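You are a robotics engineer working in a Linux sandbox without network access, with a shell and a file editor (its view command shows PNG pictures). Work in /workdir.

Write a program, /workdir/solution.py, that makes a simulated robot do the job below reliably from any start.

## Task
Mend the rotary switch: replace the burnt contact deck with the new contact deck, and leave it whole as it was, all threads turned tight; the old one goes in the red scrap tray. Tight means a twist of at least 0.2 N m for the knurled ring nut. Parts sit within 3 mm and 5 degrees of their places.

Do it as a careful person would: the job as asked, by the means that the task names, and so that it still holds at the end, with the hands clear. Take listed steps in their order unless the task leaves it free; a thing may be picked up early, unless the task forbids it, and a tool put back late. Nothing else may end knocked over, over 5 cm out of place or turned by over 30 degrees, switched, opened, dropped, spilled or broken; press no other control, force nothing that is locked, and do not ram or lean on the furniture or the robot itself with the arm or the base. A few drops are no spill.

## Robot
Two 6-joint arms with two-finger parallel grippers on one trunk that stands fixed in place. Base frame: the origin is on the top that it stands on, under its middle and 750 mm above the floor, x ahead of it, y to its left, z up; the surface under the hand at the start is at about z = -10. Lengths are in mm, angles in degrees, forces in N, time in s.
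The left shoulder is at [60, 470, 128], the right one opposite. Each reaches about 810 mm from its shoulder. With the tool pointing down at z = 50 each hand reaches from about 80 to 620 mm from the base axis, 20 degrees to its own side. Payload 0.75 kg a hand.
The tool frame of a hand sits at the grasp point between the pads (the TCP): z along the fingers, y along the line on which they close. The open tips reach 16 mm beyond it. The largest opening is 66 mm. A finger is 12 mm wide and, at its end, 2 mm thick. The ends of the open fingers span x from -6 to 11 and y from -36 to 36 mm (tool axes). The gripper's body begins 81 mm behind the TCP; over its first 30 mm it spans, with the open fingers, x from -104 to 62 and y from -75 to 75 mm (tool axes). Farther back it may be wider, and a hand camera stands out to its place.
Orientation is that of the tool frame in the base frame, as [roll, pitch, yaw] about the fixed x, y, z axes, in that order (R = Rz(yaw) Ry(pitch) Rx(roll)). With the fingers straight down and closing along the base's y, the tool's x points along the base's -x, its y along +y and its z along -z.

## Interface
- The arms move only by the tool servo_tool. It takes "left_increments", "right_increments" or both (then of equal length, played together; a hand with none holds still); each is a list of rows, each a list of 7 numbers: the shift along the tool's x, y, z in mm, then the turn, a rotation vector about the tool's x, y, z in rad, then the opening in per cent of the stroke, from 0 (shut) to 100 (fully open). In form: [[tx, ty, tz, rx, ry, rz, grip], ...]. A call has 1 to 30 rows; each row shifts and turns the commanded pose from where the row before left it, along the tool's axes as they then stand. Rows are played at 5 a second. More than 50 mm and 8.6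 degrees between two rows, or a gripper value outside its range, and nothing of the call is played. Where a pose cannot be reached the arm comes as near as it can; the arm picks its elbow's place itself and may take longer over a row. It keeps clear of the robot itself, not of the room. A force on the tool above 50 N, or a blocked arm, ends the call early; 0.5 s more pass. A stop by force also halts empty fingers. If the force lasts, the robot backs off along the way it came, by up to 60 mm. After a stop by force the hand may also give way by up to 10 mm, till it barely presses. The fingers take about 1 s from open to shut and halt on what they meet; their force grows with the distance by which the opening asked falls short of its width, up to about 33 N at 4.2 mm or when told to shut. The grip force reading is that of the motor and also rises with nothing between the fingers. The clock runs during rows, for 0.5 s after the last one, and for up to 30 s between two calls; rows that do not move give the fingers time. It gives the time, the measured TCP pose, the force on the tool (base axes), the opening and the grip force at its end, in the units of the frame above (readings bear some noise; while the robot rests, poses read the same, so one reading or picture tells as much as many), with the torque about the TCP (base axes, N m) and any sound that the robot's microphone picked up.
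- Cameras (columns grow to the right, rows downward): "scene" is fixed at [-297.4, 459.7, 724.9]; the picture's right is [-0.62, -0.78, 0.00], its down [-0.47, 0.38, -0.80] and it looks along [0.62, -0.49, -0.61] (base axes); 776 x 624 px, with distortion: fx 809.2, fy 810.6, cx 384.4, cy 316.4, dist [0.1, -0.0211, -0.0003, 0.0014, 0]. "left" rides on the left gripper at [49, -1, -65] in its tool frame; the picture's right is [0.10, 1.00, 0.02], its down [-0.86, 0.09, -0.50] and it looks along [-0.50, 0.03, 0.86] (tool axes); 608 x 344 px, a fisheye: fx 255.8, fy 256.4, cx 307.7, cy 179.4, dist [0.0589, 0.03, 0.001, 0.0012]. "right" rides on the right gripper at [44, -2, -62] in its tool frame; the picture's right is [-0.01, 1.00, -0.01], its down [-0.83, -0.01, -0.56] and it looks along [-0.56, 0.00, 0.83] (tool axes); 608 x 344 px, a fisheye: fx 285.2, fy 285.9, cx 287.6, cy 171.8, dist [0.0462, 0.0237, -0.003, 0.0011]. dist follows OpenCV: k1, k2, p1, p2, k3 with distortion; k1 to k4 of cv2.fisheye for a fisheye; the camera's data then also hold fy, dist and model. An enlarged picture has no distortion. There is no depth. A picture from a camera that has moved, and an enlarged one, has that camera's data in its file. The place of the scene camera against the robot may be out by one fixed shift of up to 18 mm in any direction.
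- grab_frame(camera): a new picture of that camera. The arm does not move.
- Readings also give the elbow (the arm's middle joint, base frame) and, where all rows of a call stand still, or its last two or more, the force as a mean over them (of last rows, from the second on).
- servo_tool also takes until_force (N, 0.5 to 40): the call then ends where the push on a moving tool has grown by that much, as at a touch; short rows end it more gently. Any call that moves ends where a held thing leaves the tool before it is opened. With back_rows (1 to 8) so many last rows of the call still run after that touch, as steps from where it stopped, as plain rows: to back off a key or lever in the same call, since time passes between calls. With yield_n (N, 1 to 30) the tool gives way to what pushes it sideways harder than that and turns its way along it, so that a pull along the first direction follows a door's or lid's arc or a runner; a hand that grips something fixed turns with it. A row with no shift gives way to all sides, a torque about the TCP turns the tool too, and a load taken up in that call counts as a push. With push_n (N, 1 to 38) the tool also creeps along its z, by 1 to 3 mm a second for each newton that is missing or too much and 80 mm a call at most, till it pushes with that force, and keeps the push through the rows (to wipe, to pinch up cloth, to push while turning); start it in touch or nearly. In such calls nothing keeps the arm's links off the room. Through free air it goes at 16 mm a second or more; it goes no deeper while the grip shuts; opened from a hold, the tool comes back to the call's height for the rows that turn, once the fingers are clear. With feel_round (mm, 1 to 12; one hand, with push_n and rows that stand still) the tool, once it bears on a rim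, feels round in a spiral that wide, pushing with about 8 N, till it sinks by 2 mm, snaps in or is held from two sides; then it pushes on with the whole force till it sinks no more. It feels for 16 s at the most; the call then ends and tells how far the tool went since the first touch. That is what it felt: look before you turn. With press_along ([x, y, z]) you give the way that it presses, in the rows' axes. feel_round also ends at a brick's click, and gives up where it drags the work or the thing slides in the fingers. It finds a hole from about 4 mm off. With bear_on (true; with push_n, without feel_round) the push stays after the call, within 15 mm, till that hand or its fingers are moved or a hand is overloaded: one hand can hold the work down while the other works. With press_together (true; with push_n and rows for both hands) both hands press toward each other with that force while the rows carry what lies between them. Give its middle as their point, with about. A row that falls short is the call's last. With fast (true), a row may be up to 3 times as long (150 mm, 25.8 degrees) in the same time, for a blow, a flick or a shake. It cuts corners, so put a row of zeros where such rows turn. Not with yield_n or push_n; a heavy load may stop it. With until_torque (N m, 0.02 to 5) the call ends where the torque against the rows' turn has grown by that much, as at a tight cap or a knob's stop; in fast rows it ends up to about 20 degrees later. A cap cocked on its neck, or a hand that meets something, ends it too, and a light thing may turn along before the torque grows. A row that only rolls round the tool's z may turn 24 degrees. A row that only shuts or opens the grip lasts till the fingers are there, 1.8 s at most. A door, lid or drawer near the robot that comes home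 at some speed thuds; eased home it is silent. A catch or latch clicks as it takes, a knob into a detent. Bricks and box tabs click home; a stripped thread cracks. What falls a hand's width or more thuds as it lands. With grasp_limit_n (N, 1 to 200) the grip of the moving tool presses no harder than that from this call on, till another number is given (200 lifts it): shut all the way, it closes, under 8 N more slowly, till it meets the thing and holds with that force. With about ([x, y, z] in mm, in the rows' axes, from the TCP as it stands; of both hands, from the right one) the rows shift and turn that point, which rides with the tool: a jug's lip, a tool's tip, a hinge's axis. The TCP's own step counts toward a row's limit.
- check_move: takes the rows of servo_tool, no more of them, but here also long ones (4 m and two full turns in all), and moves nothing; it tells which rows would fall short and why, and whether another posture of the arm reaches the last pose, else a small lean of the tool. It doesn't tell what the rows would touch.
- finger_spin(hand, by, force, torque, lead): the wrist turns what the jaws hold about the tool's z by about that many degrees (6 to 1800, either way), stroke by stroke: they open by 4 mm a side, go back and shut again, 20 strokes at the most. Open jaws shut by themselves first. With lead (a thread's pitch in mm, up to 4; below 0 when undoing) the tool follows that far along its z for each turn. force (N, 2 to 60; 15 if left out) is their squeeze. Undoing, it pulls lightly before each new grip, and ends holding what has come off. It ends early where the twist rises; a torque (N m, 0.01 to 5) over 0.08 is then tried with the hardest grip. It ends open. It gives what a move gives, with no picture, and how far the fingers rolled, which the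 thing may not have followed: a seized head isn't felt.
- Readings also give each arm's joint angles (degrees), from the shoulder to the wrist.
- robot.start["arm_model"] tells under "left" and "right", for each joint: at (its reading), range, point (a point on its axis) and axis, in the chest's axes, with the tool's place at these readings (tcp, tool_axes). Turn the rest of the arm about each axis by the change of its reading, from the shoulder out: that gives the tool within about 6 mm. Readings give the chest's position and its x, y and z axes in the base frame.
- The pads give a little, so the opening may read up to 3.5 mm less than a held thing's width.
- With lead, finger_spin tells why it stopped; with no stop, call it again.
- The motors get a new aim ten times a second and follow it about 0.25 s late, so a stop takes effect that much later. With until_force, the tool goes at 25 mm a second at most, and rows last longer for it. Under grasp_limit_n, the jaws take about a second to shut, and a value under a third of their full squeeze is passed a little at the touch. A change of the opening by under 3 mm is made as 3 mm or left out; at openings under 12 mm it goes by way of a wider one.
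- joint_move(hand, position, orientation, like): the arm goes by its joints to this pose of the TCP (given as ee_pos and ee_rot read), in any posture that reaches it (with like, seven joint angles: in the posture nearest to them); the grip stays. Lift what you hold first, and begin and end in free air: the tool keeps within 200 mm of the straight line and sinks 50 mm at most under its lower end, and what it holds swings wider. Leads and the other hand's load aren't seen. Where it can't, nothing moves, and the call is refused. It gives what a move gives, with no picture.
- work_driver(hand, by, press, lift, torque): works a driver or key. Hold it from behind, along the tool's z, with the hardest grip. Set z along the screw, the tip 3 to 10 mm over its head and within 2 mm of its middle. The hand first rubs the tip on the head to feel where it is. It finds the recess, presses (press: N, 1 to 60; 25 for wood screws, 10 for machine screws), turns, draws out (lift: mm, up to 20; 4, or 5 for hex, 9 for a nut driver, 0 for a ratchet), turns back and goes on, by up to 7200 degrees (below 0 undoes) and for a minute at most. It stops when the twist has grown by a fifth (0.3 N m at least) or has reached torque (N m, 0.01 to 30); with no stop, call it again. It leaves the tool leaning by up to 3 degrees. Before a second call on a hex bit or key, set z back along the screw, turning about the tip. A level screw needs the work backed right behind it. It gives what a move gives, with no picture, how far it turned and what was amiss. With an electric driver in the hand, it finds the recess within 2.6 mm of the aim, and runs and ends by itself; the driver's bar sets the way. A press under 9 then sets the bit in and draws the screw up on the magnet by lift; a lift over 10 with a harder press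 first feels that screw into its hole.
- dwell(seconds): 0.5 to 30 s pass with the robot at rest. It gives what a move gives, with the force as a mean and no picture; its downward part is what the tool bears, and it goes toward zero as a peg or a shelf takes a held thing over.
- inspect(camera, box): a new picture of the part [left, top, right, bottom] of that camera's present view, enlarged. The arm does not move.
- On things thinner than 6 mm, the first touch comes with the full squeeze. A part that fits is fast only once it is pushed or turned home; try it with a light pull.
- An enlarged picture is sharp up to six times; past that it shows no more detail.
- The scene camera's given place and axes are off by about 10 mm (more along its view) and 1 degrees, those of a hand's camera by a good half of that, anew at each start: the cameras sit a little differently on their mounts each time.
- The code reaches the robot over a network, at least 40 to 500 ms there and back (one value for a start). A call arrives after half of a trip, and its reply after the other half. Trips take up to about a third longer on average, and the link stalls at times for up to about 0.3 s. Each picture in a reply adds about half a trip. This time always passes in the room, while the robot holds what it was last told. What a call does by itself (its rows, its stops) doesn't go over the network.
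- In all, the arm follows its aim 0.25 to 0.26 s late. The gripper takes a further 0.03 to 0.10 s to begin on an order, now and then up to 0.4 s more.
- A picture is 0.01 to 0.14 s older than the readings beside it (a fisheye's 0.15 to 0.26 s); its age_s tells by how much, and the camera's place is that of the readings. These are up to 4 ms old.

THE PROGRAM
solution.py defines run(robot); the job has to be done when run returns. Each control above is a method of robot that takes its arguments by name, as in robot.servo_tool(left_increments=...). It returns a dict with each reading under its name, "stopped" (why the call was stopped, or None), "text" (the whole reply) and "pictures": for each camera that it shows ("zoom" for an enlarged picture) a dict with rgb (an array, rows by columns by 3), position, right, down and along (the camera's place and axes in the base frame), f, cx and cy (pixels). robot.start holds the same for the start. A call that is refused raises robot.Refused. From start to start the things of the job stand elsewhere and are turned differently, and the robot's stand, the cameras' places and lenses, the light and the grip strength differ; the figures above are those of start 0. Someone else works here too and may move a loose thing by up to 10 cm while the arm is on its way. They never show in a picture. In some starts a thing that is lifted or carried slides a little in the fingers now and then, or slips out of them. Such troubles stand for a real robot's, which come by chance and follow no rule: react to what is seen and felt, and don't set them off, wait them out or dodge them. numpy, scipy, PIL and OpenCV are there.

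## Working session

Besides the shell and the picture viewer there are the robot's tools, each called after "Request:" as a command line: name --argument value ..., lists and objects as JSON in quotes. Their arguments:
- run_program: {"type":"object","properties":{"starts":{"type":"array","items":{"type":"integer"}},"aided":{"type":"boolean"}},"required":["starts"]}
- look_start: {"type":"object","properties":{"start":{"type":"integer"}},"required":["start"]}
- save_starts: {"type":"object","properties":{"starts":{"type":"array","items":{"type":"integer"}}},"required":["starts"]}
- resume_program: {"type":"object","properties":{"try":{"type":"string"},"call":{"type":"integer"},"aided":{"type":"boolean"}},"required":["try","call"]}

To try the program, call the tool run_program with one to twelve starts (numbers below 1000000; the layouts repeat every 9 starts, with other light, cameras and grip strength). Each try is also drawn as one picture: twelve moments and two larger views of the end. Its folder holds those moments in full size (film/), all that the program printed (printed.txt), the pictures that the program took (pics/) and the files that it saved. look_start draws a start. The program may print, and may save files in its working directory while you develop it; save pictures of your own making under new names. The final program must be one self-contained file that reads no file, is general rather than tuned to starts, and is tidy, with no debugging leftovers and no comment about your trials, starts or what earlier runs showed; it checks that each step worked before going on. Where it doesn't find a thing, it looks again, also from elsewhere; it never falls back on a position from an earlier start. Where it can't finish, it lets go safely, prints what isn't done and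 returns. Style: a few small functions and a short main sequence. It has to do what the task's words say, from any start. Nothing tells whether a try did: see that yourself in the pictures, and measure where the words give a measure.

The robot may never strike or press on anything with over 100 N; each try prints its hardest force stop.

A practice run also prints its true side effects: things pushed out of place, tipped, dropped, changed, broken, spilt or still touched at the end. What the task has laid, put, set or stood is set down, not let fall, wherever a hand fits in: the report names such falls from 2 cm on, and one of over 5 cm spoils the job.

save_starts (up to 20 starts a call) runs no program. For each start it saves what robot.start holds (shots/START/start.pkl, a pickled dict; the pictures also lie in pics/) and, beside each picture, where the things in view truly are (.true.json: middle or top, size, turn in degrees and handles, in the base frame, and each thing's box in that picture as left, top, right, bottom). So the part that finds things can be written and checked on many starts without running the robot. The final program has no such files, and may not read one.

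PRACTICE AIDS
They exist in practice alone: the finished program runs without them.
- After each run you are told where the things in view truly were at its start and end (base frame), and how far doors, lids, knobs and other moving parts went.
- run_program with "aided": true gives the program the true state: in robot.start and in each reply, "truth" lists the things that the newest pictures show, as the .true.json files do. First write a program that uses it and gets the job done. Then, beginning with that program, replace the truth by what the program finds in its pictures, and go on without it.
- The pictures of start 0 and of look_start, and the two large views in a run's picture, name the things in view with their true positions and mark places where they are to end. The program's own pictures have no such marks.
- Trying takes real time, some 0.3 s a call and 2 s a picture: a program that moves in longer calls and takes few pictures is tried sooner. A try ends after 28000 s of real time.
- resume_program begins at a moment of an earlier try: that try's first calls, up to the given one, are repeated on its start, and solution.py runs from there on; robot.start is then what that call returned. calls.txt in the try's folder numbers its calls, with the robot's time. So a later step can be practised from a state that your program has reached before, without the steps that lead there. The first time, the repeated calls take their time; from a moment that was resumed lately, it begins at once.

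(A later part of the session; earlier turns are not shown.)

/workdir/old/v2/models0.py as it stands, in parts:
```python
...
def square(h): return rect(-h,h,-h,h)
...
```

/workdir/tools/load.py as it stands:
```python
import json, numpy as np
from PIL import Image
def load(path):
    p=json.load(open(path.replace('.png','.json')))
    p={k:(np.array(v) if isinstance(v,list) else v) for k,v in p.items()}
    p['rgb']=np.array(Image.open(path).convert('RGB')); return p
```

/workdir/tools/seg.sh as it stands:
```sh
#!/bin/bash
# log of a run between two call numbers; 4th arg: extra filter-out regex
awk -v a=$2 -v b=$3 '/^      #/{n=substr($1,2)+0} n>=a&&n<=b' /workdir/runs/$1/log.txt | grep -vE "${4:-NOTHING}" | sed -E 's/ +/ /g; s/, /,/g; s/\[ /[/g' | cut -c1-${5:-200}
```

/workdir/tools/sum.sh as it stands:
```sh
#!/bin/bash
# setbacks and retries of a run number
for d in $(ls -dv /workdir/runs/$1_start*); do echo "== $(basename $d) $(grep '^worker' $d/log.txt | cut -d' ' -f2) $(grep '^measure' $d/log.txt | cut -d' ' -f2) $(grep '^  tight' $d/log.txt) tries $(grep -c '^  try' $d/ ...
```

```bash
cd /workdir && cat runs/02[0-4]*/log.txt | grep '^      #' | grep -v picture | sed -E 's/.* w [0-9.]+ ?//' | sed -E 's/-?[0-9]+(\.[0-9]+)?/N/g' | sort | uniq -c | sort -rn | head -30 | cut -c1-420; cat tools/jd.py tools/ov.py
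```

```text
  11257 
     24 heard: pop
     15 stopped in row N (left hand): the torque grew by the amount asked; the commanded pose is now the measured one
     15 heard: snap
      8 stopped in row N (right hand): the held thing left the tool; the commanded pose is now the measured one
      8 right hand out of reach, approached as far as the arm can: row N (row N: joint N at its end (N is at the shoulder); short by N mm and N degrees)
      4 stopped in row N (right hand): the torque grew by the amount asked; the commanded pose is now the measured one
      3 stopped in row N (left hand): the held thing left the tool; the commanded pose is now the measured one
      2 stopped in row N (right hand): the force on the tool passed its limit at N N (the readings are from after the stop); the commanded pose is now the measured one
      2 right hand out of reach, approached as far as the arm can: row N (row N: the arm is stretched; short by N mm and N degrees)
      1 stopped in row N (left hand): the force on the tool passed its limit at N N (the readings are from after the stop); the commanded pose is now the measured one
import sys; sys.path.insert(0,'/workdir/tools')
from ov import *
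def ik(arm,T,q):
    q=q.copy()
    for _ in range(12):
        arm.joints=q; d=np.linalg.solve(arm.jacobian(),twist(inv(arm.forward(q))@T)); q=q+d
        if norm(d)<1e-3: break
    return q
def traces(run):
    f=open(f'/workdir/runs/{run}/trace.bin','rb'); out=[]
    while True:
        try: out.append(pickle.load(f))
        except EOFError: break
    arms={s:Arm(FakeRobot,s) for s in ('left','right')}; last={}
    for r in out:
        a=arms[r['side']]; q=r['joints']; F=a.forward(q); r['fk']=twist(inv(F)@r['reading'])
        r['qc']=ik(a,F@inv(r['reading'])@r['poses'][-1],q); r['e']=r['qc']-q
        p=last.get(r['side'],r); r['dq']=q-p['joints']; r['dqc']=r['qc']-p['qc']; r['e0']=p['e']
        r['dlast']=r['qc']-ik(a,F@inv(r['reading'])@r['poses'][-2],q) if len(r['poses'])>1 else r['dqc']
        last[r['side']]=r
    return out
if __name__=='__main__':
    pickle.dump({r:traces(r) for r in sys.argv[1:]},open('/tmp/tr.pkl','wb'))
import sys; sys.path[:0]=['/workdir/src','/workdir/tools']
from d_search import *
from load import load
import pickle,glob,time
np.set_printoptions(precision=2,suppress=True,linewidth=200)
def overlay(pic,items,k=1):
    im=cv2.resize(pic.soft.astype(np.uint8),None,fx=k,fy=k,interpolation=cv2.INTER_CUBIC)
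    for i,(sh,T) in enumerate(items):
        e,al,px,n,st=visible_edges(pic,sh,T,items[:i],items[i+1:])
        if not len(e): continue
        o,c=seek_steps(pic,px,n,st,3)
        for p,oo,cc in zip(px,o,c):
            cv2.circle(im,tuple(np.round(((p+.5)*k-.5)*16).astype(int).tolist()),14,(0,255,0) if abs(oo)<1.3 and cc>.3 else (255,0,255),-1,shift=4)
    return im
def sheet(ims,cols,path,w=None):
    if w: ims=[cv2.resize(i,(w,int(i.shape[0]*w/i.shape[1])),interpolation=cv2.INTER_AREA) for i in ims]
    H=max(i.shape[0] for i in ims); W=max(i.shape[1] for i in ims)
    out=np.zeros((H*((len(ims)+cols-1)//cols),W*cols,3),np.uint8)
    for k,i in enumerate(ims): out[k//cols*H:k//cols*H+i.shape[0],k%cols*W:k%cols*W+i.shape[1]]=i
    cv2.imwrite(path,out[...,::-1])
from f_bench import *
import re
def frames(run):
    pk=sorted(glob.glob(f'/workdir/runs/{run}/[0-9]*.pkl')); pn=sorted([f for f in glob.glob(f'/workdir/runs/{run}/pics/*.png') if '/000_' not in f and 'scene' not in f],key=lambda f:int(f.split('/')[-1].split('_')[0]))
    return {int(a[-8:-4]):(a,b) for a,b in zip(pk,pn)}
def frame(run,n):
    a,b=frames(run)[n]; d=pickle.load(open(a,'rb')); data=dict(d['meta'],rgb=cv2.imread(b)[...,::-1])
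    d['pic']=Picture(data,d['tool']@d['mount'],d['backdrop'],[(finger_shape(d['width']),d['tool'])]); d['png']=b
    l=[l for l in open(f'/workdir/runs/{run}/log.txt') if f'#{n} picture' in l][0]
    d['truth']={m[0]:(np.array(eval(m[1])),float(m[2]),float(m[3])) for m in re.findall(r'(\w+)(\[[^]]*\])([-\d.]+)/([\d.]+)',l)}
    return d
class FakeRobot: start=pickle.load(open('/workdir/shots/0/start.pkl','rb'))
def bench_of(d):
    b=Bench(FakeRobot); b.resize(d['s']); b.switch=d['S']; by={t.name:t for t in b.things}
    b.stack={by[n]:shift(z=by[n].seat) for n in d['stack']}
    for n,P in d['places'].items(): by[n].place=P
    b.by=by; return b
def crop(im,pic,P,k,r):
    c=((pic.project(np.array(P,float))+.5)*k).astype(int); im=np.pad(im,((r,r),(r,r),(0,0))); return im[c[1]:c[1]+2*r,c[0]:c[0]+2*r]
```

```bash
cd /workdir && tools/sum.sh 022; tools/sum.sh 023; cat tools/slides.py tools/tries.py
```

```text
== 022_start9 left 1.07   tight 0.58 0.05 0.36 tries 9
#599 screw_on ring nut | SETBACK the ring nut doesn't come tight
#673 put_on knob | SETBACK stopped in row 1 (left hand): the force on the tool passed its limit at 50 N (the readings are from af
#697 put_on knob | SETBACK the fingers missed the knob
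== 022_start10 left 0.99   tight 0.55 0.05 0.36 tries 7
#391 put_on new deck | SETBACK the hand doesn't get over the new deck
== 022_start11 right 1.01   tight 0.45 0.07 0.36 tries 7
== 022_start12 right 1.01  tries 0
#210 take_off ring nut | SETBACK the hand doesn't get over the ring nut
#284 take_off ring nut | SETBACK stopped in row 4 (right hand): the held thing left the tool; the commanded pose is now the measured on
#300 take_off ring nut | SETBACK stopped in row 4 (right hand): the force on the tool passed its limit at 51 N (the readings are from a
#329 take_off ring nut | SETBACK stopped in row 10 (right hand): the held thing left the tool; the commanded pose is now the measured o
#349 take_off ring nut | SETBACK stopped in row 6 (right hand): the held thing left the tool; the commanded pose is now the measured on
#430 take_off ring nut | SETBACK the hand doesn't get over the ring nut
#454 take_off ring nut | SETBACK stopped in row 7 (right hand): the force on the tool passed its limit at 52 N (the readings are from a
== 022_start13 left 1.06   tight 0.55 0.07 0.36 tries 4
#391 put_on new deck | SETBACK the hand doesn't get over the new deck
#419 put_on new deck | SETBACK the hand doesn't get over the new deck
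== 022_start14 left 1.03   tight 0.43 0.03 0.36 tries 6
#513 screw_on ring nut | SETBACK the ring nut is not where it was
#568 screw_on ring nut | SETBACK the ring nut is not where it was
#623 screw_on ring nut | SETBACK the ring nut is not where it was
== 022_start15 right 0.98   tight 0.52 0.05 0.36 tries 9
#218 take_off ring nut | SETBACK stopped in row 1 (right hand): the held thing left the tool; the commanded pose is now the measured on
#221 take_off ring nut | LOST ring nut [ 310.88   12.7   105.22   74.13 -163.3     0.78]
== 022_start16 left 1.0   tight 0.42 0.05 0.36 tries 8
#358 put_on new deck | SETBACK the hand doesn't get over the new deck
#386 put_on new deck | SETBACK the hand doesn't get over the new deck
#414 put_on new deck | SETBACK the hand doesn't get over the new deck
#442 put_on new deck | SETBACK the hand doesn't get over the new deck
== 022_start17 left 0.99   tight 0.55 0.01 0.36 tries 8
== 023_start12 left 1.01   tight 0.42 0.06 0.36 tries 6
== 023_start13 left 1.06   tight 0.54 0.07 0.36 tries 8
#338 scrap burnt deck | SETBACK the hand doesn't get over the burnt deck
#497 put_on scale plate | SETBACK stopped in row 6 (left hand): the held thing left the tool; the commanded pose is now the measured one
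#497 put_on scale plate | LOST scale plate [ 241.85   89.8   153.31 -111.19 -141.07   -1.37]
== 023_start16 left 1.0   tight 0.43 0.05 0.36 tries 15
== 023_start19 left 0.99   tight 0.56 0.06 0.36 tries 18
#383 put_on new deck | SETBACK the hand doesn't get over the new deck
#826 put_on knob | SETBACK the knob doesn't go onto the spindle
== 023_start20 right 1.01   tight 0.52 0.06 0.36 tries 9
== 023_start24 left 0.99   tight 0.45 0.05 0.36 tries 7
#223 take_off ring nut | SETBACK the ring nut doesn't come off
import re,sys,glob
for d in sorted(sum((glob.glob(f'/workdir/runs/{a}*') for a in sys.argv[1:]),[])):
    out=[]; n=0
    for l in open(d+'/log.txt'):
        if l.startswith('      #'): n=l.split()[0]
        if l.startswith('  gripped'): k=0
        if l.startswith('  held'):
            v=[float(x) for x in re.findall(r'\[([^]]*)\]',l)[0].split()]; k+=1; name=re.match(r'  held (.*?) ([\d.]+) moved',l)
            if max(map(abs,v[:3]))>1.6 or max(map(abs,v[3:5]))>2.5 or float(name[2])<.5: out.append(f"{n} {name[1].split()[0]}.{k} {name[2]} ({' '.join(f'{x:.0f}' for x in v)})")
        if l.startswith('LOST'): out.append(n+' LOST '+l.split()[2])
    print(d.split('/')[-1],'; '.join(out))
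import re,sys,glob
for d in sorted(sum((glob.glob(f'/workdir/runs/{a}*') for a in sys.argv[1:]),[])):
    out=[]
    for l in open(d+'/log.txt'):
        if l.startswith('STEP'): step=l.split()[-1]; first=True
        v=re.findall(r'\[([^]]*)\]',l)
        if l.startswith('  try'): t=[float(x) for x in v[1].split()]
        if l.startswith('  down'):
            w=[float(x) for x in v[0].split()]; depth=float(l.split(']')[1].split()[0])
            out.append((f'\n   {step}:' if first else '')+f' ({t[0]:.1f},{t[1]:.1f}>{w[0]:.1f},{w[1]:.1f},{w[2]-depth:.1f})'); first=False
    print(d.split('/')[-1],''.join(out))
```

```bash
cd /workdir && tools/seg.sh 022_start16 330 388 picture 250
```

```text
 #330 r t426.8 n1 [363.7,-245.1,23.8] [179.8,1.8,164.1] F [-1.7,0.1,-0.1] M [-0.11,0.0,0.02] w 59.1
 #331 r t428.6 n6 [359.9,-247.5,54.4] [-179.9,1.5,164.0] F [-1.2,-0.2,-9.2] M [0.12,-0.33,0.06] w 59.1
 glide [0.01 -4.01 -2.11 0.14 6.12 -0.23] miss [-3.11 3.35 -4.33 -0.3 -0.3 -0.1 ] [-0.03 0.05 -1.05 -0.06 0.58 -0.12] lead [-0.29 -0.75 0.98 0.11 -0.6 -0.41 0.18 0.89 0. 0.14 0. 0.16]
 #332 r t430.8 n8 [364.0,-246.1,147.2] [-179.9,1.0,163.4] F [0.3,1.1,-8.4] M [0.13,-0.28,-0.02] w 59.1
 glide [-0.27 -8.75 -9.23 0.52 17.8 -0.29] miss [-1.41 2.17 -4.9 -0.26 -0.45 0.06] [0.14 -0.07 -0.88 -0.21 0.47 0.24] lead [-0.17 -0.8 0.37 -0.06 -0.27 -0.22 0.17 0.89 0.22 0.12 0.12 0.14]
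 look_at scrap tray 0.72 [0.69 -0.5 -1.21 -0.03 -0. 0.29]
STEP put_on new deck
 #335 r t434.1 n6 [364.4,-245.0,208.4] [-179.9,1.0,163.3] F [1.5,1.0,-8.0] M [0.12,-0.29,-0.02] w 59.1
 glide [-0.01 -2.89 -8.54 0.04 11.43 -0.17] miss [0.09 -0.66 -1.52 -0. -0. -0.1 ] [-0.05 -0.13 -0.13 0. 0.25 -0.15] lead [-0.21 -0.9 0.28 -0.06 -0.09 -0.33 0.16 0.9 0.23 0.12 0.14 0.15]
 #336 r t435.8 n5 [251.6,-271.9,207.2] [-178.2,0.9,-162.7] F [9.0,9.1,4.6] M [0.07,0.05,-0.02] w 59.1
 #337 r t436.8 n2 [248.3,-276.3,213.2] [-178.6,2.2,-162.0] F [7.3,10.0,5.6] M [0.0,0.16,-0.04] w 59.1
 glide [-0.15 -1.05 0.45 -0.06 0.12 -0.7 ] miss [-1.64 0.63 3.33 0.23 0.87 0.13] [-0.26 0.96 -0.24 0.24 0.14 -0.12] lead [-0.4 -0.13 0.12 0.11 0.02 -0.42 0.2 0.84 0.17 0.07 0.15 0.15]
 #338 l t439.6 n11 [328.3,22.8,156.4] [-179.7,-1.4,82.9] F [-11.9,20.4,-7.2] M [-0.24,-0.04,0.03] w 65.7
 #339 l t440.9 n3 [326.3,19.1,132.2] [-179.0,-2.7,82.7] F [2.6,-2.4,6.0] M [0.29,0.15,0.0] w 65.7
 glide [0.07 0.42 2.67 0.09 -2.62 -0.04] miss [2.82 1.35 -6.34 -0.33 -0.98 -0.03] [-0.41 -1.31 1.06 0.31 -0.74 -0.36] lead [0.02 -0.52 1.4 -0.11 -0.77 0.55 0.15 0.82 0.15 0.15 0.25 0.25]
 #340 l t441.7 n1 [326.2,18.8,130.9] [-179.0,-2.7,82.7] F [2.4,-2.3,5.5] M [0.31,0.13,0.0] w 65.7
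 switch 0.95 [0.21 0.13 -0. -0. -0.38 0.06]
pick left new deck 0 [119.01 -54.93 1.56 -0.05 0.17 -99.25]
 #343 l t443.9 n1 [326.2,18.8,130.8] [-179.0,-2.7,82.7] F [2.4,-2.0,5.7] M [0.28,0.12,0.0] w 65.7
 #344 l t445.1 n3 [325.0,21.5,144.6] [-178.7,-3.3,82.7] F [-7.3,11.5,-7.2] M [-0.26,-0.06,-0.03] w 65.7
 glide [0. 0.1 -3.98 -0. 3.88 -0.06] miss [-2.17 1.39 -6.27 -0.3 -0.6 0.01] [-0.01 0.33 -1.78 0.12 0.79 -0.03] lead [0.02 -0.26 0.44 -0.01 -0.35 0.53 0.15 0.7 0.8 0.11 0.55 0.25]
 #345 l t447.6 n9 [121.8,-55.3,155.2] [180.0,-1.7,82.6] F [-2.5,25.4,-7.6] M [-0.26,-0.13,-0.01] w 65.7
 #346 l t449.8 n8 [121.1,-56.5,71.8] [179.9,-0.7,83.4] F [0.4,-6.5,3.8] M [0.33,-0.02,-0.09] w 65.7
 glide [-0.1 -2.92 22.8 0.89 -19.98 0.51] miss [-1.08 -1.01 8.07 0.9 0.7 0.45] [-0.14 1.28 -0.73 0.72 0.34 -0.7 ] lead [-0.09 0.75 -0.17 0.58 -0.07 -0. 0.17 0.5 0.72 0.19 0.51 0.12]
 look_at new deck 0.88 [-3.93 3.3 -0.92 0.25 0.07 -0.6 ]
 #349 l t452.9 n4 [123.1,-53.8,31.8] [-179.2,-1.9,82.2] F [0.1,-4.4,5.2] M [0.26,-0.02,0.03] w 65.7
 glide [-0.49 1.64 3.56 0.45 -4.31 -1.59] miss [0.08 0.62 -6.01 -0.23 -0.44 -0.14] [-0.03 -0.7 0.09 -0.11 0.13 0.14] lead [-0.11 0.36 -0.11 0.5 0.02 0.07 0.17 0.25 0.73 0.19 0.5 0.07]
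 look_at new deck 0.87 [0.36 -0.39 -0.65 0.29 0.14 -0.11]
 #352 l t455.5 n2 [122.8,-51.1,32.3] [-179.7,-2.8,82.3] F [0.0,4.7,-1.3] M [-0.2,0.06,0.0] w 65.7
 glide [0.19 -0.61 0.01 -0.53 0.15 0.34] miss [-2.9 0.83 -4.99 -0.02 -1.19 0.07] [-0.11 -0.5 -0.08 0.28 -0.58 -0.24] lead [-0.16 0.13 -0.17 0.65 -0.27 -0.04 0.13 0.39 0.76 0.08 0.28 0. ]
 look_at new deck 0.87 [-0.1 0.15 0.2 0.16 -0. 0.08]
 #355 l t458.2 n2 [123.5,-55.3,31.3] [-180.0,-1.7,82.2] F [1.1,-18.9,-0.3] M [0.29,-0.05,0.01] w 65.7
 glide [-0.1 -0.62 0.11 0.24 -0.76 -0.14] miss [1.2 -0.3 -6.01 0.12 -0.1 -0.12] [-0.05 -0.68 0.05 0.15 0.56 0.03] lead [-0.18 -0.13 -0.17 0.7 -0.05 -0.03 0.14 0.49 0.76 0.11 0.16 0. ]
 look_at new deck 0.87 [0.42 -0.24 -0.04 -0.02 -0.07 -0.04]
 #358 l t460.9 n2 [122.4,-53.2,30.3] [-179.6,-2.1,82.2] F [0.2,-7.4,-4.4] M [-0.28,-0.1,0.01] w 65.7
 glide [-0.03 -0.61 -0.1 0.16 0.68 0.01] miss [-1.03 0.78 -7.06 -0.26 -0.57 -0.08] [-0.01 -0.61 -0.28 -0.11 0.27 0.1 ] lead [-0.19 -0.37 -0.34 0.66 0.06 0.02 0.14 0.55 0.8 0.09 0.22 0.01]
SETBACK the hand doesn't get over the new deck
STEP put_on new deck
 #360 l t463.3 n1 [122.4,-53.1,30.3] [-179.6,-2.1,82.2] F [0.5,-7.4,-4.0] M [-0.3,-0.12,-0.02] w 65.7
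 #361 l t467.9 n20 [122.7,-53.7,144.8] [-179.4,-2.7,82.3] F [-0.1,3.1,-7.5] M [-0.29,-0.1,0.01] w 65.7
 #363 r t471.4 n1 [248.3,-276.5,213.3] [-178.6,2.2,-162.0] F [-2.3,-2.9,-2.8] M [0.2,-0.04,0.01] w 66.0
 #364 r t472.2 n1 [248.3,-276.5,213.3] [-178.6,2.2,-162.0] F [-1.7,-2.6,-2.5] M [0.18,-0.05,0.0] w 66.0
 #365 l t473.3 n2 [122.5,-54.1,151.6] [-179.5,-2.4,82.3] F [-0.7,9.3,-6.5] M [-0.29,-0.03,-0.06] w 65.7
 glide [0. 0.16 -1.42 -0. 1.26 -0. ] miss [0.39 0.15 0.91 0.1 0.3 -0. ] [-0.03 0.21 -0.21 0.02 0.31 -0.03] lead [-0.22 -0.37 -0.48 0.66 0.3 -0.01 0.14 0.55 0.84 0.09 0.24 0. ]
 #366 l t475.7 n9 [325.2,21.8,152.3] [-179.3,-1.4,82.5] F [-9.5,17.4,-7.2] M [-0.33,-0.1,0.0] w 65.7
 #367 l t476.7 n2 [327.0,22.5,141.5] [-179.1,-1.2,82.7] F [6.1,-11.7,5.7] M [0.28,0.02,0.0] w 65.7
 glide [-0.31 0.09 2.46 0.01 -2.62 0.01] miss [-0.34 1.41 2.81 -0.23 0.13 -0.11] [0. 0.24 0.11 -0.27 -0.4 0.1 ] lead [-0.21 -0.14 -0.4 0.41 -0.01 0.09 0.14 0.55 0.86 0.1 0.3 0. ]
 #368 l t477.6 n1 [327.2,22.6,141.5] [-179.0,-1.1,82.8] F [3.3,-6.9,2.9] M [0.11,-0.03,-0.03] w 65.7
 switch 0.93 [0.1 -0.57 -0.22 -0.12 -0.09 -0.04]
pick left new deck 0 [122.31 -52.16 0.16 0.57 -0.32 -99.91]
 #371 l t479.7 n1 [327.2,22.6,141.5] [-179.0,-1.1,82.8] F [4.4,-5.9,2.8] M [0.13,-0.05,0.02] w 65.7
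 #372 l t480.7 n2 [328.0,20.3,158.8] [-179.4,-0.4,82.8] F [-9.5,14.7,-7.4] M [-0.13,-0.18,0.07] w 65.7
 glide [-0. 0.07 -1.83 0. 1.77 0. ] miss [2.12 -0.99 8.34 0.4 0.7 -0.01] [-0.01 -0.09 1.76 -0.12 -0.87 -0.02] lead [-0.21 -0.2 0.52 0.33 -0.47 0.08 0.14 0.55 0.24 0.1 0.01 0. ]
 #373 l t483.2 n9 [124.4,-51.9,153.5] [179.7,-1.3,82.1] F [-2.7,25.4,-6.9] M [-0.25,-0.11,-0.05] w 65.7
 #374 l t485.4 n8 [123.7,-54.0,73.8] [179.6,-0.4,82.1] F [0.4,-4.3,5.9] M [0.27,-0.02,0.01] w 65.7
 glide [0.02 -1.35 19.91 0.53 -18.27 0.42] miss [-0.64 -0.91 11.7 0.66 1.04 -0.15] [-0.04 1.56 -0.52 0.38 0.14 0.05] lead [-0.25 1.03 0.08 0.63 -0.36 0.12 0.14 0.31 0.19 0.16 0. 0.01]
 look_at new deck 0.88 [-0.58 0.97 0.52 -0.04 0.12 0.09]
 #377 l t488.4 n4 [124.1,-53.8,32.5] [-179.5,-1.8,82.6] F [0.8,-3.0,5.2] M [0.22,-0.01,0.0] w 65.7
 glide [-0.16 2.62 2.25 0.39 -3.57 0.05] miss [-0.15 -0.25 -5.13 -0.21 -0.23 0.27] [0.08 -0.49 -0.12 -0.14 0.33 -0.15] lead [-0.22 0.76 -0. 0.54 -0.13 0.02 0.1 0.13 0.18 0.15 0. 0. ]
 look_at new deck 0.87 [0.18 -0.63 -0.39 0.1 0. -0.06]
 #380 l t491.1 n2 [124.5,-53.2,31.4] [-179.7,-2.1,82.4] F [-0.1,-0.2,0.5] M [-0.1,0.11,0.08] w 65.7
 glide [0.19 -0.55 -0.04 -0.22 0.2 -0.09] miss [-0.9 -1.22 -5.86 -0.1 -0.53 0.13] [0.14 -0.62 -0.02 0.04 0.1 -0. ] lead [-0.15 0.49 -0. 0.56 -0.08 0.02 0.16 0.32 0.18 0.13 0.04 0. ]
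 look_at new deck 0.87 [0.31 0.15 0.01 0.05 -0.05 0.02]
 #383 l t493.9 n2 [123.6,-52.9,31.4] [-179.8,-2.2,82.4] F [0.3,1.5,-1.9] M [-0.23,0.02,-0.01] w 65.7
 glide [0.15 -0.6 -0.06 0.01 0.06 0.04] miss [-1.36 -0.16 -5.9 -0.05 -0.68 0.11] [0.01 -0.57 -0.13 0.12 0.02 -0.13] lead [-0.15 0.29 -0.1 0.61 -0.07 -0.03 0.16 0.41 0.23 0.13 0.04 0. ]
 look_at new deck 0.87 [-0.13 0.12 0.01 0.01 -0. 0. ]
 #386 l t496.5 n2 [123.3,-52.6,31.4] [-179.5,-2.3,82.3] F [-2.1,10.3,-3.8] M [-0.3,-0.11,0.01] w 65.7
 glide [-0.04 -0.61 -0.06 0.12 -0.02 -0.17] miss [-1.48 0.27 -5.92 -0.35 -0.79 0.01] [0.07 -0.66 0.03 -0.15 -0.22 0.09] lead [-0.12 0.03 -0.08 0.56 -0.18 0.01 0.15 0.47 0.22 0.1 0.04 0. ]
SETBACK the hand doesn't get over the new deck
STEP put_on new deck
 #388 l t498.9 n1 [123.2,-52.6,31.4] [-179.5,-2.3,82.3] F [-2.0,6.9,-4.0] M [-0.22,-0.08,-0.04] w 65.7
```

```bash
cd /workdir && ls runs/02[34]*/trace.bin; ls -la /tmp/tr.pkl; python - <<'EOF'
import pickle,collections,numpy as np
D=pickle.load(open('/tmp/tr.pkl','rb'))
print({k:len(v) for k,v in D.items()})
print(collections.Counter((r['by'],r['by2']) for v in D.values() for r in v).most_common(20))
EOF
```

```text
runs/023_start12/trace.bin
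runs/023_start13/trace.bin
runs/023_start16/trace.bin
runs/023_start19/trace.bin
runs/023_start20/trace.bin
runs/023_start24/trace.bin
runs/024_start16/trace.bin
runs/024_start19/trace.bin
runs/024_start20/trace.bin
-rw-r--r-- 1 agent agent 5360838 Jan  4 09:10 /tmp/tr.pkl
{'023_start12': 516, '023_start13': 590, '023_start16': 624, '023_start20': 512, '023_start24': 646, '023_start19': 675}
[(('glide', 'reach'), 731), (('creep', 'lower_onto'), 552), (('glide', 'travel'), 483), (('creep', 'put_down'), 290), (('go', 'travel'), 216), (('open_to', 'grip_nut'), 196), (('creep', 'draw_off'), 158), (('open_to', 'pick'), 110), (('go', 'scan'), 104), (('creep', 'put_on'), 101), (('roll', 'grip_nut'), 98), (('open_to', 'view_switch'), 72), (('open_to', 'let_go'), 53), (('glide', 'let_go'), 53), (('roll', 'unscrew'), 49), (('roll', 'run_down'), 43), (('glide', 'lower_onto'), 39), (('glide', 'measure_switch'), 30), (('glide', 'pick'), 29), (('glide', 'put_down'), 28)]
```

```bash
cd /workdir && cat > /tmp/k.py <<'EOF'
import pickle,numpy as np
np.set_printoptions(precision=2,suppress=True,linewidth=200)
D=pickle.load(open('/tmp/tr.pkl','rb'))
DRAG=np.array([0.15,0.95,0.5,0.1,0.25,0.25])
def sim(qo,qd,vd,lam,r,off0=np.array([0,-0.4,0,0,0,0]),alls=False):
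    errs=[[] for _ in range(6)]
    for run,v in D.items():
        for side in('left','right'):
            x=np.c_[off0,DRAG].copy(); P=np.tile(np.diag([.15,vd]),(6,1,1)); prev=None
            for t in v:
                if t['side']!=side: continue
                d=0 if prev is None else np.linalg.norm((t['reading']-prev['reading'])[:3,3]); prev=t
                a=np.exp(-d/lam); x[:,0]=off0+(x[:,0]-off0)*a
                P+=np.diag([qo,qd])*(d+3)/300
                if t['stopped'] or not (t['by']=='glide' and t['by2'] not in('lower_onto','let_go') or alls and t['by'] in('go',)): continue
                s=np.sign(t['dq']); ok=(np.abs(t['dq'])>0.15)&(np.sign(t['dlast'])==s)
                H=np.c_[np.ones(6),s]; inn=t['e']-(x*H).sum(1)
                if t['by']=='glide':
                    for j in range(6):
                        if ok[j]: errs[j].append(inn[j])
                sp=(P*H[:,None]).sum(2); g=sp*(ok/((sp*H).sum(1)+r))[:,None]
                x+=g*inn[:,None]; P-=g[:,:,None]*sp[:,None]
    return np.array([np.sqrt(np.mean(np.square(e))) for e in errs]),np.array([np.median(np.abs(e)) for e in errs])
print('none',*sim(0,0,0,1e9,1e9))
print('old',*sim(.25,.02,.04,1e9,.02))
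for qo in(.02,.1,.25,1):
  for lam in(100,300,1e9):
    print(qo,lam,*sim(qo,.0,.01,lam,.04),*sim(qo,.0,.01,lam,.04,alls=True))
for j in range(6):
    rows=[(t['dq'][j],t['e'][j],t['e0'][j]) for v in D.values() for t in v if t['by']=='glide' and t['by2'] in('reach','travel') and np.sign(t['dlast'][j])==np.sign(t['dq'][j])]
    A=np.array(rows); out=[]
    for a,b in((-99,-4),(-4,-1.5),(-1.5,-.5),(-.5,-.15),(.15,.5),(.5,1.5),(1.5,4),(4,99)):
        m=(A[:,0]>a)&(A[:,0]<=b); out.append(f'{A[m,1].mean():.2f}±{A[m,1].std():.2f}({m.sum()})' if m.any() else '-')
    print(j,*out)
EOF
python /tmp/k.py
```

```text
none [0.23 0.54 0.62 0.38 0.49 0.71] [0.12 0.35 0.33 0.25 0.31 0.31]
old [0.19 0.54 0.44 0.25 0.34 0.28] [0.1  0.23 0.25 0.13 0.22 0.17]
0.02 100 [0.2  0.47 0.47 0.29 0.37 0.5 ] [0.1  0.27 0.27 0.17 0.24 0.23] [0.16 0.44 0.46 0.28 0.37 0.45] [0.09 0.26 0.27 0.17 0.24 0.25]
0.02 300 [0.19 0.45 0.42 0.25 0.33 0.39] [0.09 0.25 0.24 0.14 0.22 0.2 ] [0.14 0.42 0.42 0.24 0.33 0.35] [0.08 0.23 0.24 0.14 0.22 0.21]
0.02 1000000000.0 [0.18 0.48 0.41 0.24 0.31 0.3 ] [0.09 0.26 0.24 0.13 0.21 0.16] [0.14 0.44 0.41 0.23 0.31 0.29] [0.09 0.25 0.24 0.13 0.2  0.17]
0.1 100 [0.19 0.45 0.44 0.27 0.35 0.44] [0.09 0.23 0.25 0.15 0.23 0.2 ] [0.14 0.41 0.43 0.25 0.35 0.37] [0.08 0.22 0.25 0.15 0.22 0.21]
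0.1 300 [0.18 0.44 0.41 0.23 0.33 0.34] [0.09 0.22 0.24 0.12 0.21 0.18] [0.13 0.39 0.41 0.22 0.32 0.29] [0.08 0.2  0.23 0.12 0.2  0.19]
0.1 1000000000.0 [0.18 0.49 0.41 0.24 0.32 0.28] [0.09 0.24 0.25 0.13 0.21 0.17] [0.14 0.41 0.41 0.22 0.32 0.26] [0.08 0.21 0.24 0.12 0.21 0.17]
0.25 100 [0.19 0.45 0.43 0.26 0.35 0.42] [0.09 0.23 0.24 0.14 0.22 0.19] [0.14 0.4  0.43 0.25 0.34 0.35] [0.09 0.21 0.24 0.14 0.22 0.2 ]
0.25 300 [0.18 0.45 0.41 0.23 0.33 0.33] [0.09 0.21 0.23 0.13 0.21 0.18] [0.13 0.39 0.41 0.21 0.33 0.28] [0.08 0.19 0.23 0.12 0.21 0.18]
0.25 1000000000.0 [0.19 0.5  0.43 0.24 0.33 0.28] [0.09 0.24 0.24 0.13 0.22 0.18] [0.14 0.4  0.42 0.22 0.33 0.26] [0.09 0.2  0.24 0.12 0.22 0.18]
1 100 [0.19 0.45 0.44 0.26 0.36 0.41] [0.09 0.22 0.24 0.14 0.22 0.19] [0.14 0.4  0.43 0.24 0.35 0.33] [0.08 0.2  0.24 0.14 0.22 0.2 ]
1 300 [0.19 0.45 0.42 0.23 0.35 0.33] [0.09 0.21 0.24 0.13 0.22 0.18] [0.14 0.4  0.42 0.22 0.34 0.28] [0.09 0.19 0.23 0.12 0.22 0.18]
1 1000000000.0 [0.19 0.52 0.45 0.25 0.36 0.29] [0.1  0.24 0.24 0.13 0.22 0.17] [0.14 0.4  0.43 0.22 0.35 0.27] [0.09 0.2  0.24 0.12 0.22 0.17]
0 - - -0.27±0.24(47) -0.26±0.21(167) 0.04±0.18(144) 0.07±0.19(12) - -
1 -1.00±0.36(44) -1.22±0.69(50) -1.39±0.63(85) -1.63±0.52(59) 0.51±0.60(96) 0.73±0.43(123) 0.83±0.42(101) 0.82±0.33(46)
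2 -0.46±0.78(117) -0.35±0.71(54) -0.23±0.63(101) -0.35±0.70(69) 0.48±0.59(95) 0.46±0.51(166) 0.54±0.57(168) 0.72±0.58(105)
3 - - 0.09±0.31(55) 0.10±0.29(179) 0.32±0.30(221) 0.39±0.37(65) 0.10±0.22(4) -
4 -0.55±0.44(135) -0.43±0.46(192) -0.29±0.46(144) -0.36±0.45(112) 0.01±0.42(117) -0.03±0.47(72) 0.14±0.49(54) 0.19±0.54(120)
5 - -0.98±0.98(26) -0.43±0.74(129) -0.27±0.61(194) 0.04±0.67(233) 0.00±0.76(93) 0.12±0.51(14) -
```

```bash
cd /workdir && python tools/tries.py 022 023 | cut -c1-330; python tools/slides.py 022 023
```

```text
022_start10 
   deck: (-0.5,-0.0>-1.2,-0.0,35.0) (-0.2,0.7>-0.8,0.5,34.9) (-0.0,-0.6>-0.7,-1.1,35.1) (0.7,1.1>1.9,0.7,-0.2)
   plate: (0.7,-0.3>1.1,-0.6,-0.1)
   nut: (1.6,-0.6>-0.2,0.7,-3.8)
   knob: (-0.4,-0.1>0.4,0.2,-5.0)
022_start11 
   deck: (1.2,-0.5>-0.7,0.2,0.1)
   plate: (0.2,0.9>0.5,0.3,0.5)
   nut: (0.7,-0.4>0.7,0.5,-1.1)
   knob: (0.8,0.3>0.1,0.1,5.2) (-0.9,1.1>-1.5,1.5,6.5) (0.3,-1.7>-1.1,-1.2,6.7) (1.3,0.5>0.3,0.6,-3.8)
022_start12 
022_start13 
   deck: (-0.5,-0.0>1.8,0.2,0.5)
   plate: (0.3,0.3>0.6,-0.2,0.4)
   nut: (-0.3,0.3>1.2,-0.9,-2.3)
   knob: (-0.2,0.3>1.3,-0.9,-3.7)
022_start14 
   deck: (-0.2,-0.4>0.3,-0.9,0.3)
   plate: (0.4,0.2>-0.2,-0.6,21.1) (-0.8,1.1>-1.0,0.8,21.1) (0.8,-1.8>1.7,-0.5,0.2)
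   nut: (0.5,0.0>-0.0,0.8,-0.9)
   knob: (-0.3,0.1>-0.4,0.4,-4.0)
022_start15 
   deck: (0.4,0.2>-0.8,0.5,1.5)
   plate: (0.2,-0.5>-0.6,-1.4,-0.2)
   nut: (0.4,-0.0>-0.9,0.4,5.3) (-0.7,0.9>-1.1,2.0,5.4) (0.2,-0.5>-1.4,0.3,5.4) (1.4,1.2>-0.1,1.7,5.1) (-1.0,-0.1>-2.7,0.1,5.0) (-0.1,-0.3>0.3,-0.7,-0.7)
   knob: (-0.1,-0.4>0.1,-0.3,-2.3)
022_start16 
   deck: (-0.4,0.1>0.4,-0.2,0.8)
   plate: (0.1,0.2>1.0,0.9,0.8)
   nut: (0.7,0.0>-0.7,-0.2,-1.1)
   knob: (-1.5,-0.7>-0.6,-0.6,4.8) (-0.1,0.7>0.8,1.3,6.0) (0.3,-1.4>-0.1,-1.7,4.1) (1.2,1.4>1.5,1.5,6.1) (-1.3,-0.5>-0.4,-1.0,-3.6)
022_start17 
   deck: (0.2,0.1>0.8,0.2,0.9)
   plate: (-0.5,-0.3>-0.5,-0.4,0.1)
   nut: (-0.3,-0.2>-0.7,0.2,-0.6)
   knob: (0.7,-0.4>1.9,-0.1,4.9) (0.2,0.4>-0.8,0.2,4.2) (0.1,-1.3>1.1,-0.9,5.1) (0.5,1.6>1.2,0.6,4.4) (-1.8,0.0>-0.5,-0.1,-4.0)
022_start9 
   deck: (-0.6,-0.2>0.2,0.2,0.9)
   plate: (0.1,0.8>0.9,0.6,1.1)
   nut: (0.6,-0.1>0.3,0.9,-1.0)
   knob: (-0.5,0.3>0.2,0.5,6.7) (0.0,0.8>-0.3,1.0,6.8) (-0.1,-0.8>-0.0,-0.5,6.0) (0.8,0.9>1.4,1.6,7.0) (-1.7,0.4>-1.8,0.7,6.6) (0.7,-1.3>-0.5,-0.1,-4.0)
023_start12 
   deck: (0.2,0.1>1.2,0.8,2.1)
   plate: (0.4,-0.3>-0.2,-0.9,1.0)
   nut: (-0.4,-0.1>-0.9,1.1,-1.5)
   knob: (-0.6,0.0>-0.3,0.0,5.5) (-1.2,0.5>-0.1,1.5,6.2) (-0.6,-1.3>-0.1,-1.1,-2.6)
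023_start13 
   deck: (-0.2,0.1>2.2,0.8,1.0)
   plate: (0.1,-0.1>1.9,0.1,0.7)
   nut: (0.1,-0.1>0.1,-0.9,-2.0)
   knob: (0.5,-0.3>1.4,0.6,5.9) (-1.1,0.5>-0.3,1.0,4.8) (-0.1,-0.7>-0.1,-1.4,4.0) (0.8,0.6>0.8,1.0,5.3) (-0.8,-0.4>0.2,-1.1,-3.9)
023_start16 
   deck: (-0.1,-0.2>1.0,0.6,1.0)
   plate: (-0.1,0.8>0.4,-0.5,4.3) (-1.2,0.3>0.1,-0.7,4.4) (0.6,-0.6>0.3,-0.5,-0.4)
   nut: (-0.1,0.5>0.9,1.2,5.2) (-1.0,0.8>-0.4,1.6,5.2) (0.4,-0.5>-0.5,-1.2,-0.7)
   knob: (0.4,-0.0>-0.5,-1.0,6.4) (0.3,0.1>0.5,0.4,5.8) (0.4,-0.4>-0.7,-1.2,4.9) (0.8,1.4>1.3,1.8,5.9) (-1.1,-0.1>-0.8,-0.9,5.1) (1.6,-0.5>1.7,-0.5,5.9) (-0.4,1.3>-0.2,1.2,6.2) (-0.8,-2.2>-0.8,-1.3,-3.4)
023_start19 
   deck: (0.3,0.2>1.2,1.8,0.1)
   plate: (-0.2,-0.2>1.0,1.3,0.3)
   nut: (0.6,0.3>1.5,1.3,-2.8)
   knob: (-0.4,-0.1>-0.5,0.0,5.0) (-0.5,1.3>-0.2,0.8,4.9) (-0.3,-1.5>0.1,-1.1,4.5) (1.0,1.5>1.0,1.2,4.0) (-1.9,-0.1>-1.1,-0.6,4.4) (1.4,-2.0>3.0,-1.0,4.6) (-0.9,1.9>-0.7,2.6,5.0) (-1.1,-2.2>-0.6,-1.6,4.9) (1.9,0.6>1.5,0.8,4.0) (-2.3,0.7>-3.3,0.8,4.6) (0.9,-2.5>0.7,-3.2,4.5) (0.7,3.7>1.0,3.7,5.2) (-2.8,-1.0>-2.4,-0.4,4.7) (2.9,-1
   knob: (0.1,0.2>1.2,1.6,-4.9)
023_start20 
   deck: (-0.3,0.8>-0.1,0.3,1.1)
   plate: (-0.5,0.7>-0.3,0.6,0.2)
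   nut: (1.2,-0.6>1.3,-0.0,-1.5)
   knob: (-0.9,1.4>-0.3,1.4,5.6) (-1.1,-0.9>-0.8,-0.9,5.8) (-0.8,-1.2>-0.3,-1.1,5.6) (0.3,0.9>0.2,1.0,5.9) (-0.4,-0.1>-0.6,0.1,5.6) (1.6,-0.7>0.7,-0.6,-3.6)
023_start24 
   deck: (0.0,0.9>0.7,1.1,1.0)
   plate: (-0.0,-0.1>0.9,0.7,19.7) (-2.5,-0.3>-3.3,-0.5,19.9) (-1.4,-1.5>-0.1,-0.6,-0.3)
   nut: (0.2,0.3>-1.1,1.0,-1.4)
   knob: (0.1,0.8>0.2,2.2,5.1) (-0.6,1.0>0.3,0.9,-4.0)
022_start10 #216 ring.1 0.96 (-0 3 -3 -1 0 0)
022_start11 #300 burnt.2 0.45 (-1 0 -0 0 2 -1)
022_start12 
022_start13 #210 ring.1 0.93 (-0 1 -2 -0 -0 -0)
022_start14 #212 ring.1 0.87 (0 1 -3 -1 0 -0); #256 scale.2 0.97 (-0 0 -2 1 3 -0)
022_start15 #221 LOST nut; #297 ring.1 0.82 (0 1 -3 -0 -0 -0)
022_start16 #125 knob.2 0.85 (-0 -0 -2 -0 0 -0); #215 ring.1 0.9 (-0 1 -2 -0 -0 0); #318 burnt.2 0.55 (1 0 -3 -0 0 -1)
022_start17 #215 ring.1 0.92 (-0 2 -3 -1 -0 0)
022_start9 #208 ring.1 0.9 (0 1 -2 -1 -0 0)
023_start12 #220 ring.1 0.97 (0 1 -3 -0 0 -0)
023_start13 #222 ring.1 0.91 (-0 1 -2 -0 -0 0); #267 scale.2 0.97 (-0 -0 -2 -0 0 -0); #374 burnt.2 0.6 (0 -0 -3 -0 -4 0); #495 scale.1 0.96 (-0 -0 -6 -0 0 -0); #497 LOST plate
023_start16 #225 ring.1 0.95 (-0 1 -2 -0 -0 -0); #271 scale.1 0.9 (0 0 2 0 -0 0); #442 scale.2 0.88 (-0 0 -2 0 4 0)
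023_start19 #212 ring.1 0.95 (-0 2 -3 -1 -0 0); #484 scale.1 0.87 (1 0 -1 -0 3 0)
023_start20 #214 ring.1 0.85 (0 1 -3 -0 -0 -0); #298 burnt.1 0.71 (1 0 -4 1 -3 0); #348 new.2 0.95 (0 0 -6 0 -0 0)
023_start24 #318 ring.1 0.89 (-0 1 -2 -0 -0 0)
```

```bash
cd /workdir && cat > /tmp/n.py <<'EOF'
import re,glob,numpy as np
for d in sorted(glob.glob('/workdir/runs/02[23]*')):
    L=open(d+'/log.txt').read().split('\n'); s=float([l for l in L if l.startswith('measure')][0].split()[1]); out=[]; last=None; first=None
    for l in L:
        if 'picture' in l:
            t={m[0]:np.array(eval(m[1])) for m in re.findall(r'(\w+)(\[[^]]*\])([-\d.]+)/([\d.]+)',l)}
            if 'nut' in t and 'plat' in t:
                last=(t['nut']-t['plat'])[2]; first=first or last
        if l.startswith('  spindle ring'): out.append((last,l.split()[3],re.findall(r'\[([^]]*)\]',l)[0].split()[:3]))
    z0=out[-1][0] if out else 0
    print(d[-10:],s,f'end {z0/s:.1f} start {first-z0:.1f}',*[f'| true {a-z0:.1f} seen {" ".join(c)} ({b})' for a,b,c in out])
EOF
python /tmp/n.py
```

```text
22_start10 0.99 end 10.1 start 1.0 | true 4.0 seen -0.03 -0.67 6.45 (0.71) | true 4.0 seen -0.53 -0.88 5.44 (0.68) | true 0.0 seen 0.26 -0.37 1.3 (0.95)
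22_start11 1.01 end 8.9 start 1.0 | true 5.0 seen 0.59 0.32 4.08 (0.87) | true 5.0 seen 0.56 0.43 5.28 (0.87) | true 0.0 seen 0.58 0.22 1.47 (0.9)
22_start12 1.01 end 14.9 start -5.0 | true 0.0 seen 0.03 -0.48 4.04 (0.96) | true 0.0 seen 0.08 -0.4 4.18 (1.0)
22_start13 1.06 end 9.4 start 1.0 | true 5.0 seen -0.47 -0.76 5.91 (0.84) | true 5.0 seen 0.37 -1.01 5.57 (0.79) | true 0.0 seen 0.55 -1.05 0.41 (0.91)
22_start14 1.03 end 9.7 start 1.0 | true 5.0 seen 0.06 -0.46 6.99 (0.79) | true -75.0 seen 0.13 0.02 13.72 (0.25) | true -75.0 seen 0.13 0.02 13.72 (0.25) | true -75.0 seen 0.09 0.13 14.45 (0.26) | true -75.0 seen 0.09 0.13 14.45 (0.26) | true -75.0 seen -0.1 -0.13 15.44 (0.27) | true -75.0 seen -0.1 -0.13 15.44 (0.27) | true 5.0 seen -0.22 -0.05 6.94 (0.85) | true 0.0 seen -0.2 0.38 0.51 (0.97)
22_start15 0.98 end 9.2 start 0.0 | true 6.0 seen -0.03 -0.79 6.8 (0.79) | true 6.0 seen 0.13 -0.74 7. (0.79) | true 6.0 seen 0.37 -0.91 6.82 (0.74) | true 0.0 seen 0.48 -0.55 1.7 (0.86)
22_start16 1.0 end 9.0 start 2.0 | true 7.0 seen -0.24 -0.69 7.37 (0.74) | true 7.0 seen -0.51 -0.78 6.38 (0.7) | true 0.0 seen -0.6 -0.91 0.26 (0.92)
22_start17 0.99 end 9.1 start 2.0 | true 6.0 seen 0.39 -1.08 8.02 (0.65) | true 6.0 seen 0.39 -1.08 8.02 (0.65) | true 6.0 seen -0.15 -0.94 7.82 (0.61) | true 6.0 seen -0.15 -0.94 7.82 (0.61) | true 0.0 seen -0.22 -1.01 1.6 (0.84)
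022_start9 1.07 end 9.3 start 2.0 | true 6.0 seen -0.04 -0.13 7.05 (0.68) | true 6.0 seen 0.37 -0.37 7.43 (0.76) | true 4.0 seen 0.21 0.05 6.2 (0.63) | true 4.0 seen 0.21 0.05 6.2 (0.63) | true 0.0 seen -0.09 -0.51 1.79 (0.84)
23_start12 1.01 end 9.9 start 0.0 | true 5.0 seen -0.5 -0.79 7.87 (0.81) | true 5.0 seen -0.53 -0.88 7.2 (0.77) | true 0.0 seen -0.6 -1.26 1.08 (0.85)
23_start13 1.06 end 9.4 start 1.0 | true 5.0 seen 0.1 -0.39 5.62 (0.87) | true 5.0 seen -0.25 -1.1 5.72 (0.77) | true 0.0 seen -0.29 -1.25 0.72 (0.89)
23_start16 1.0 end 9.0 start 2.0 | true 7.0 seen -0.16 -0.81 7.63 (0.76) | true 7.0 seen -0.64 -1.03 6.51 (0.68) | true 0.0 seen -0.63 -1.1 0.54 (0.93)
23_start19 0.99 end 10.1 start 1.0 | true 4.0 seen 0.22 -0.3 5.38 (0.79) | true 4.0 seen 0.38 -0.19 6.23 (0.72) | true 0.0 seen 0.53 1.15 -0.61 (0.97)
23_start20 1.01 end 8.9 start 1.0 | true 5.0 seen -0.19 -0.16 5.94 (0.79) | true 5.0 seen 0.56 -0.8 5.94 (0.74) | true 0.0 seen 0.62 -0.85 0.94 (0.93)
23_start24 0.99 end 9.1 start 0.0 | true 6.0 seen 0.01 -0.86 6.68 (0.64) | true 6.0 seen 0.01 -0.86 6.68 (0.64) | true 6.0 seen -0.26 -0.64 6.43 (0.72) | true 6.0 seen -0.35 -0.88 7.76 (0.76) | true 0.0 seen 0.35 -0.6 1.49 (0.91)
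```

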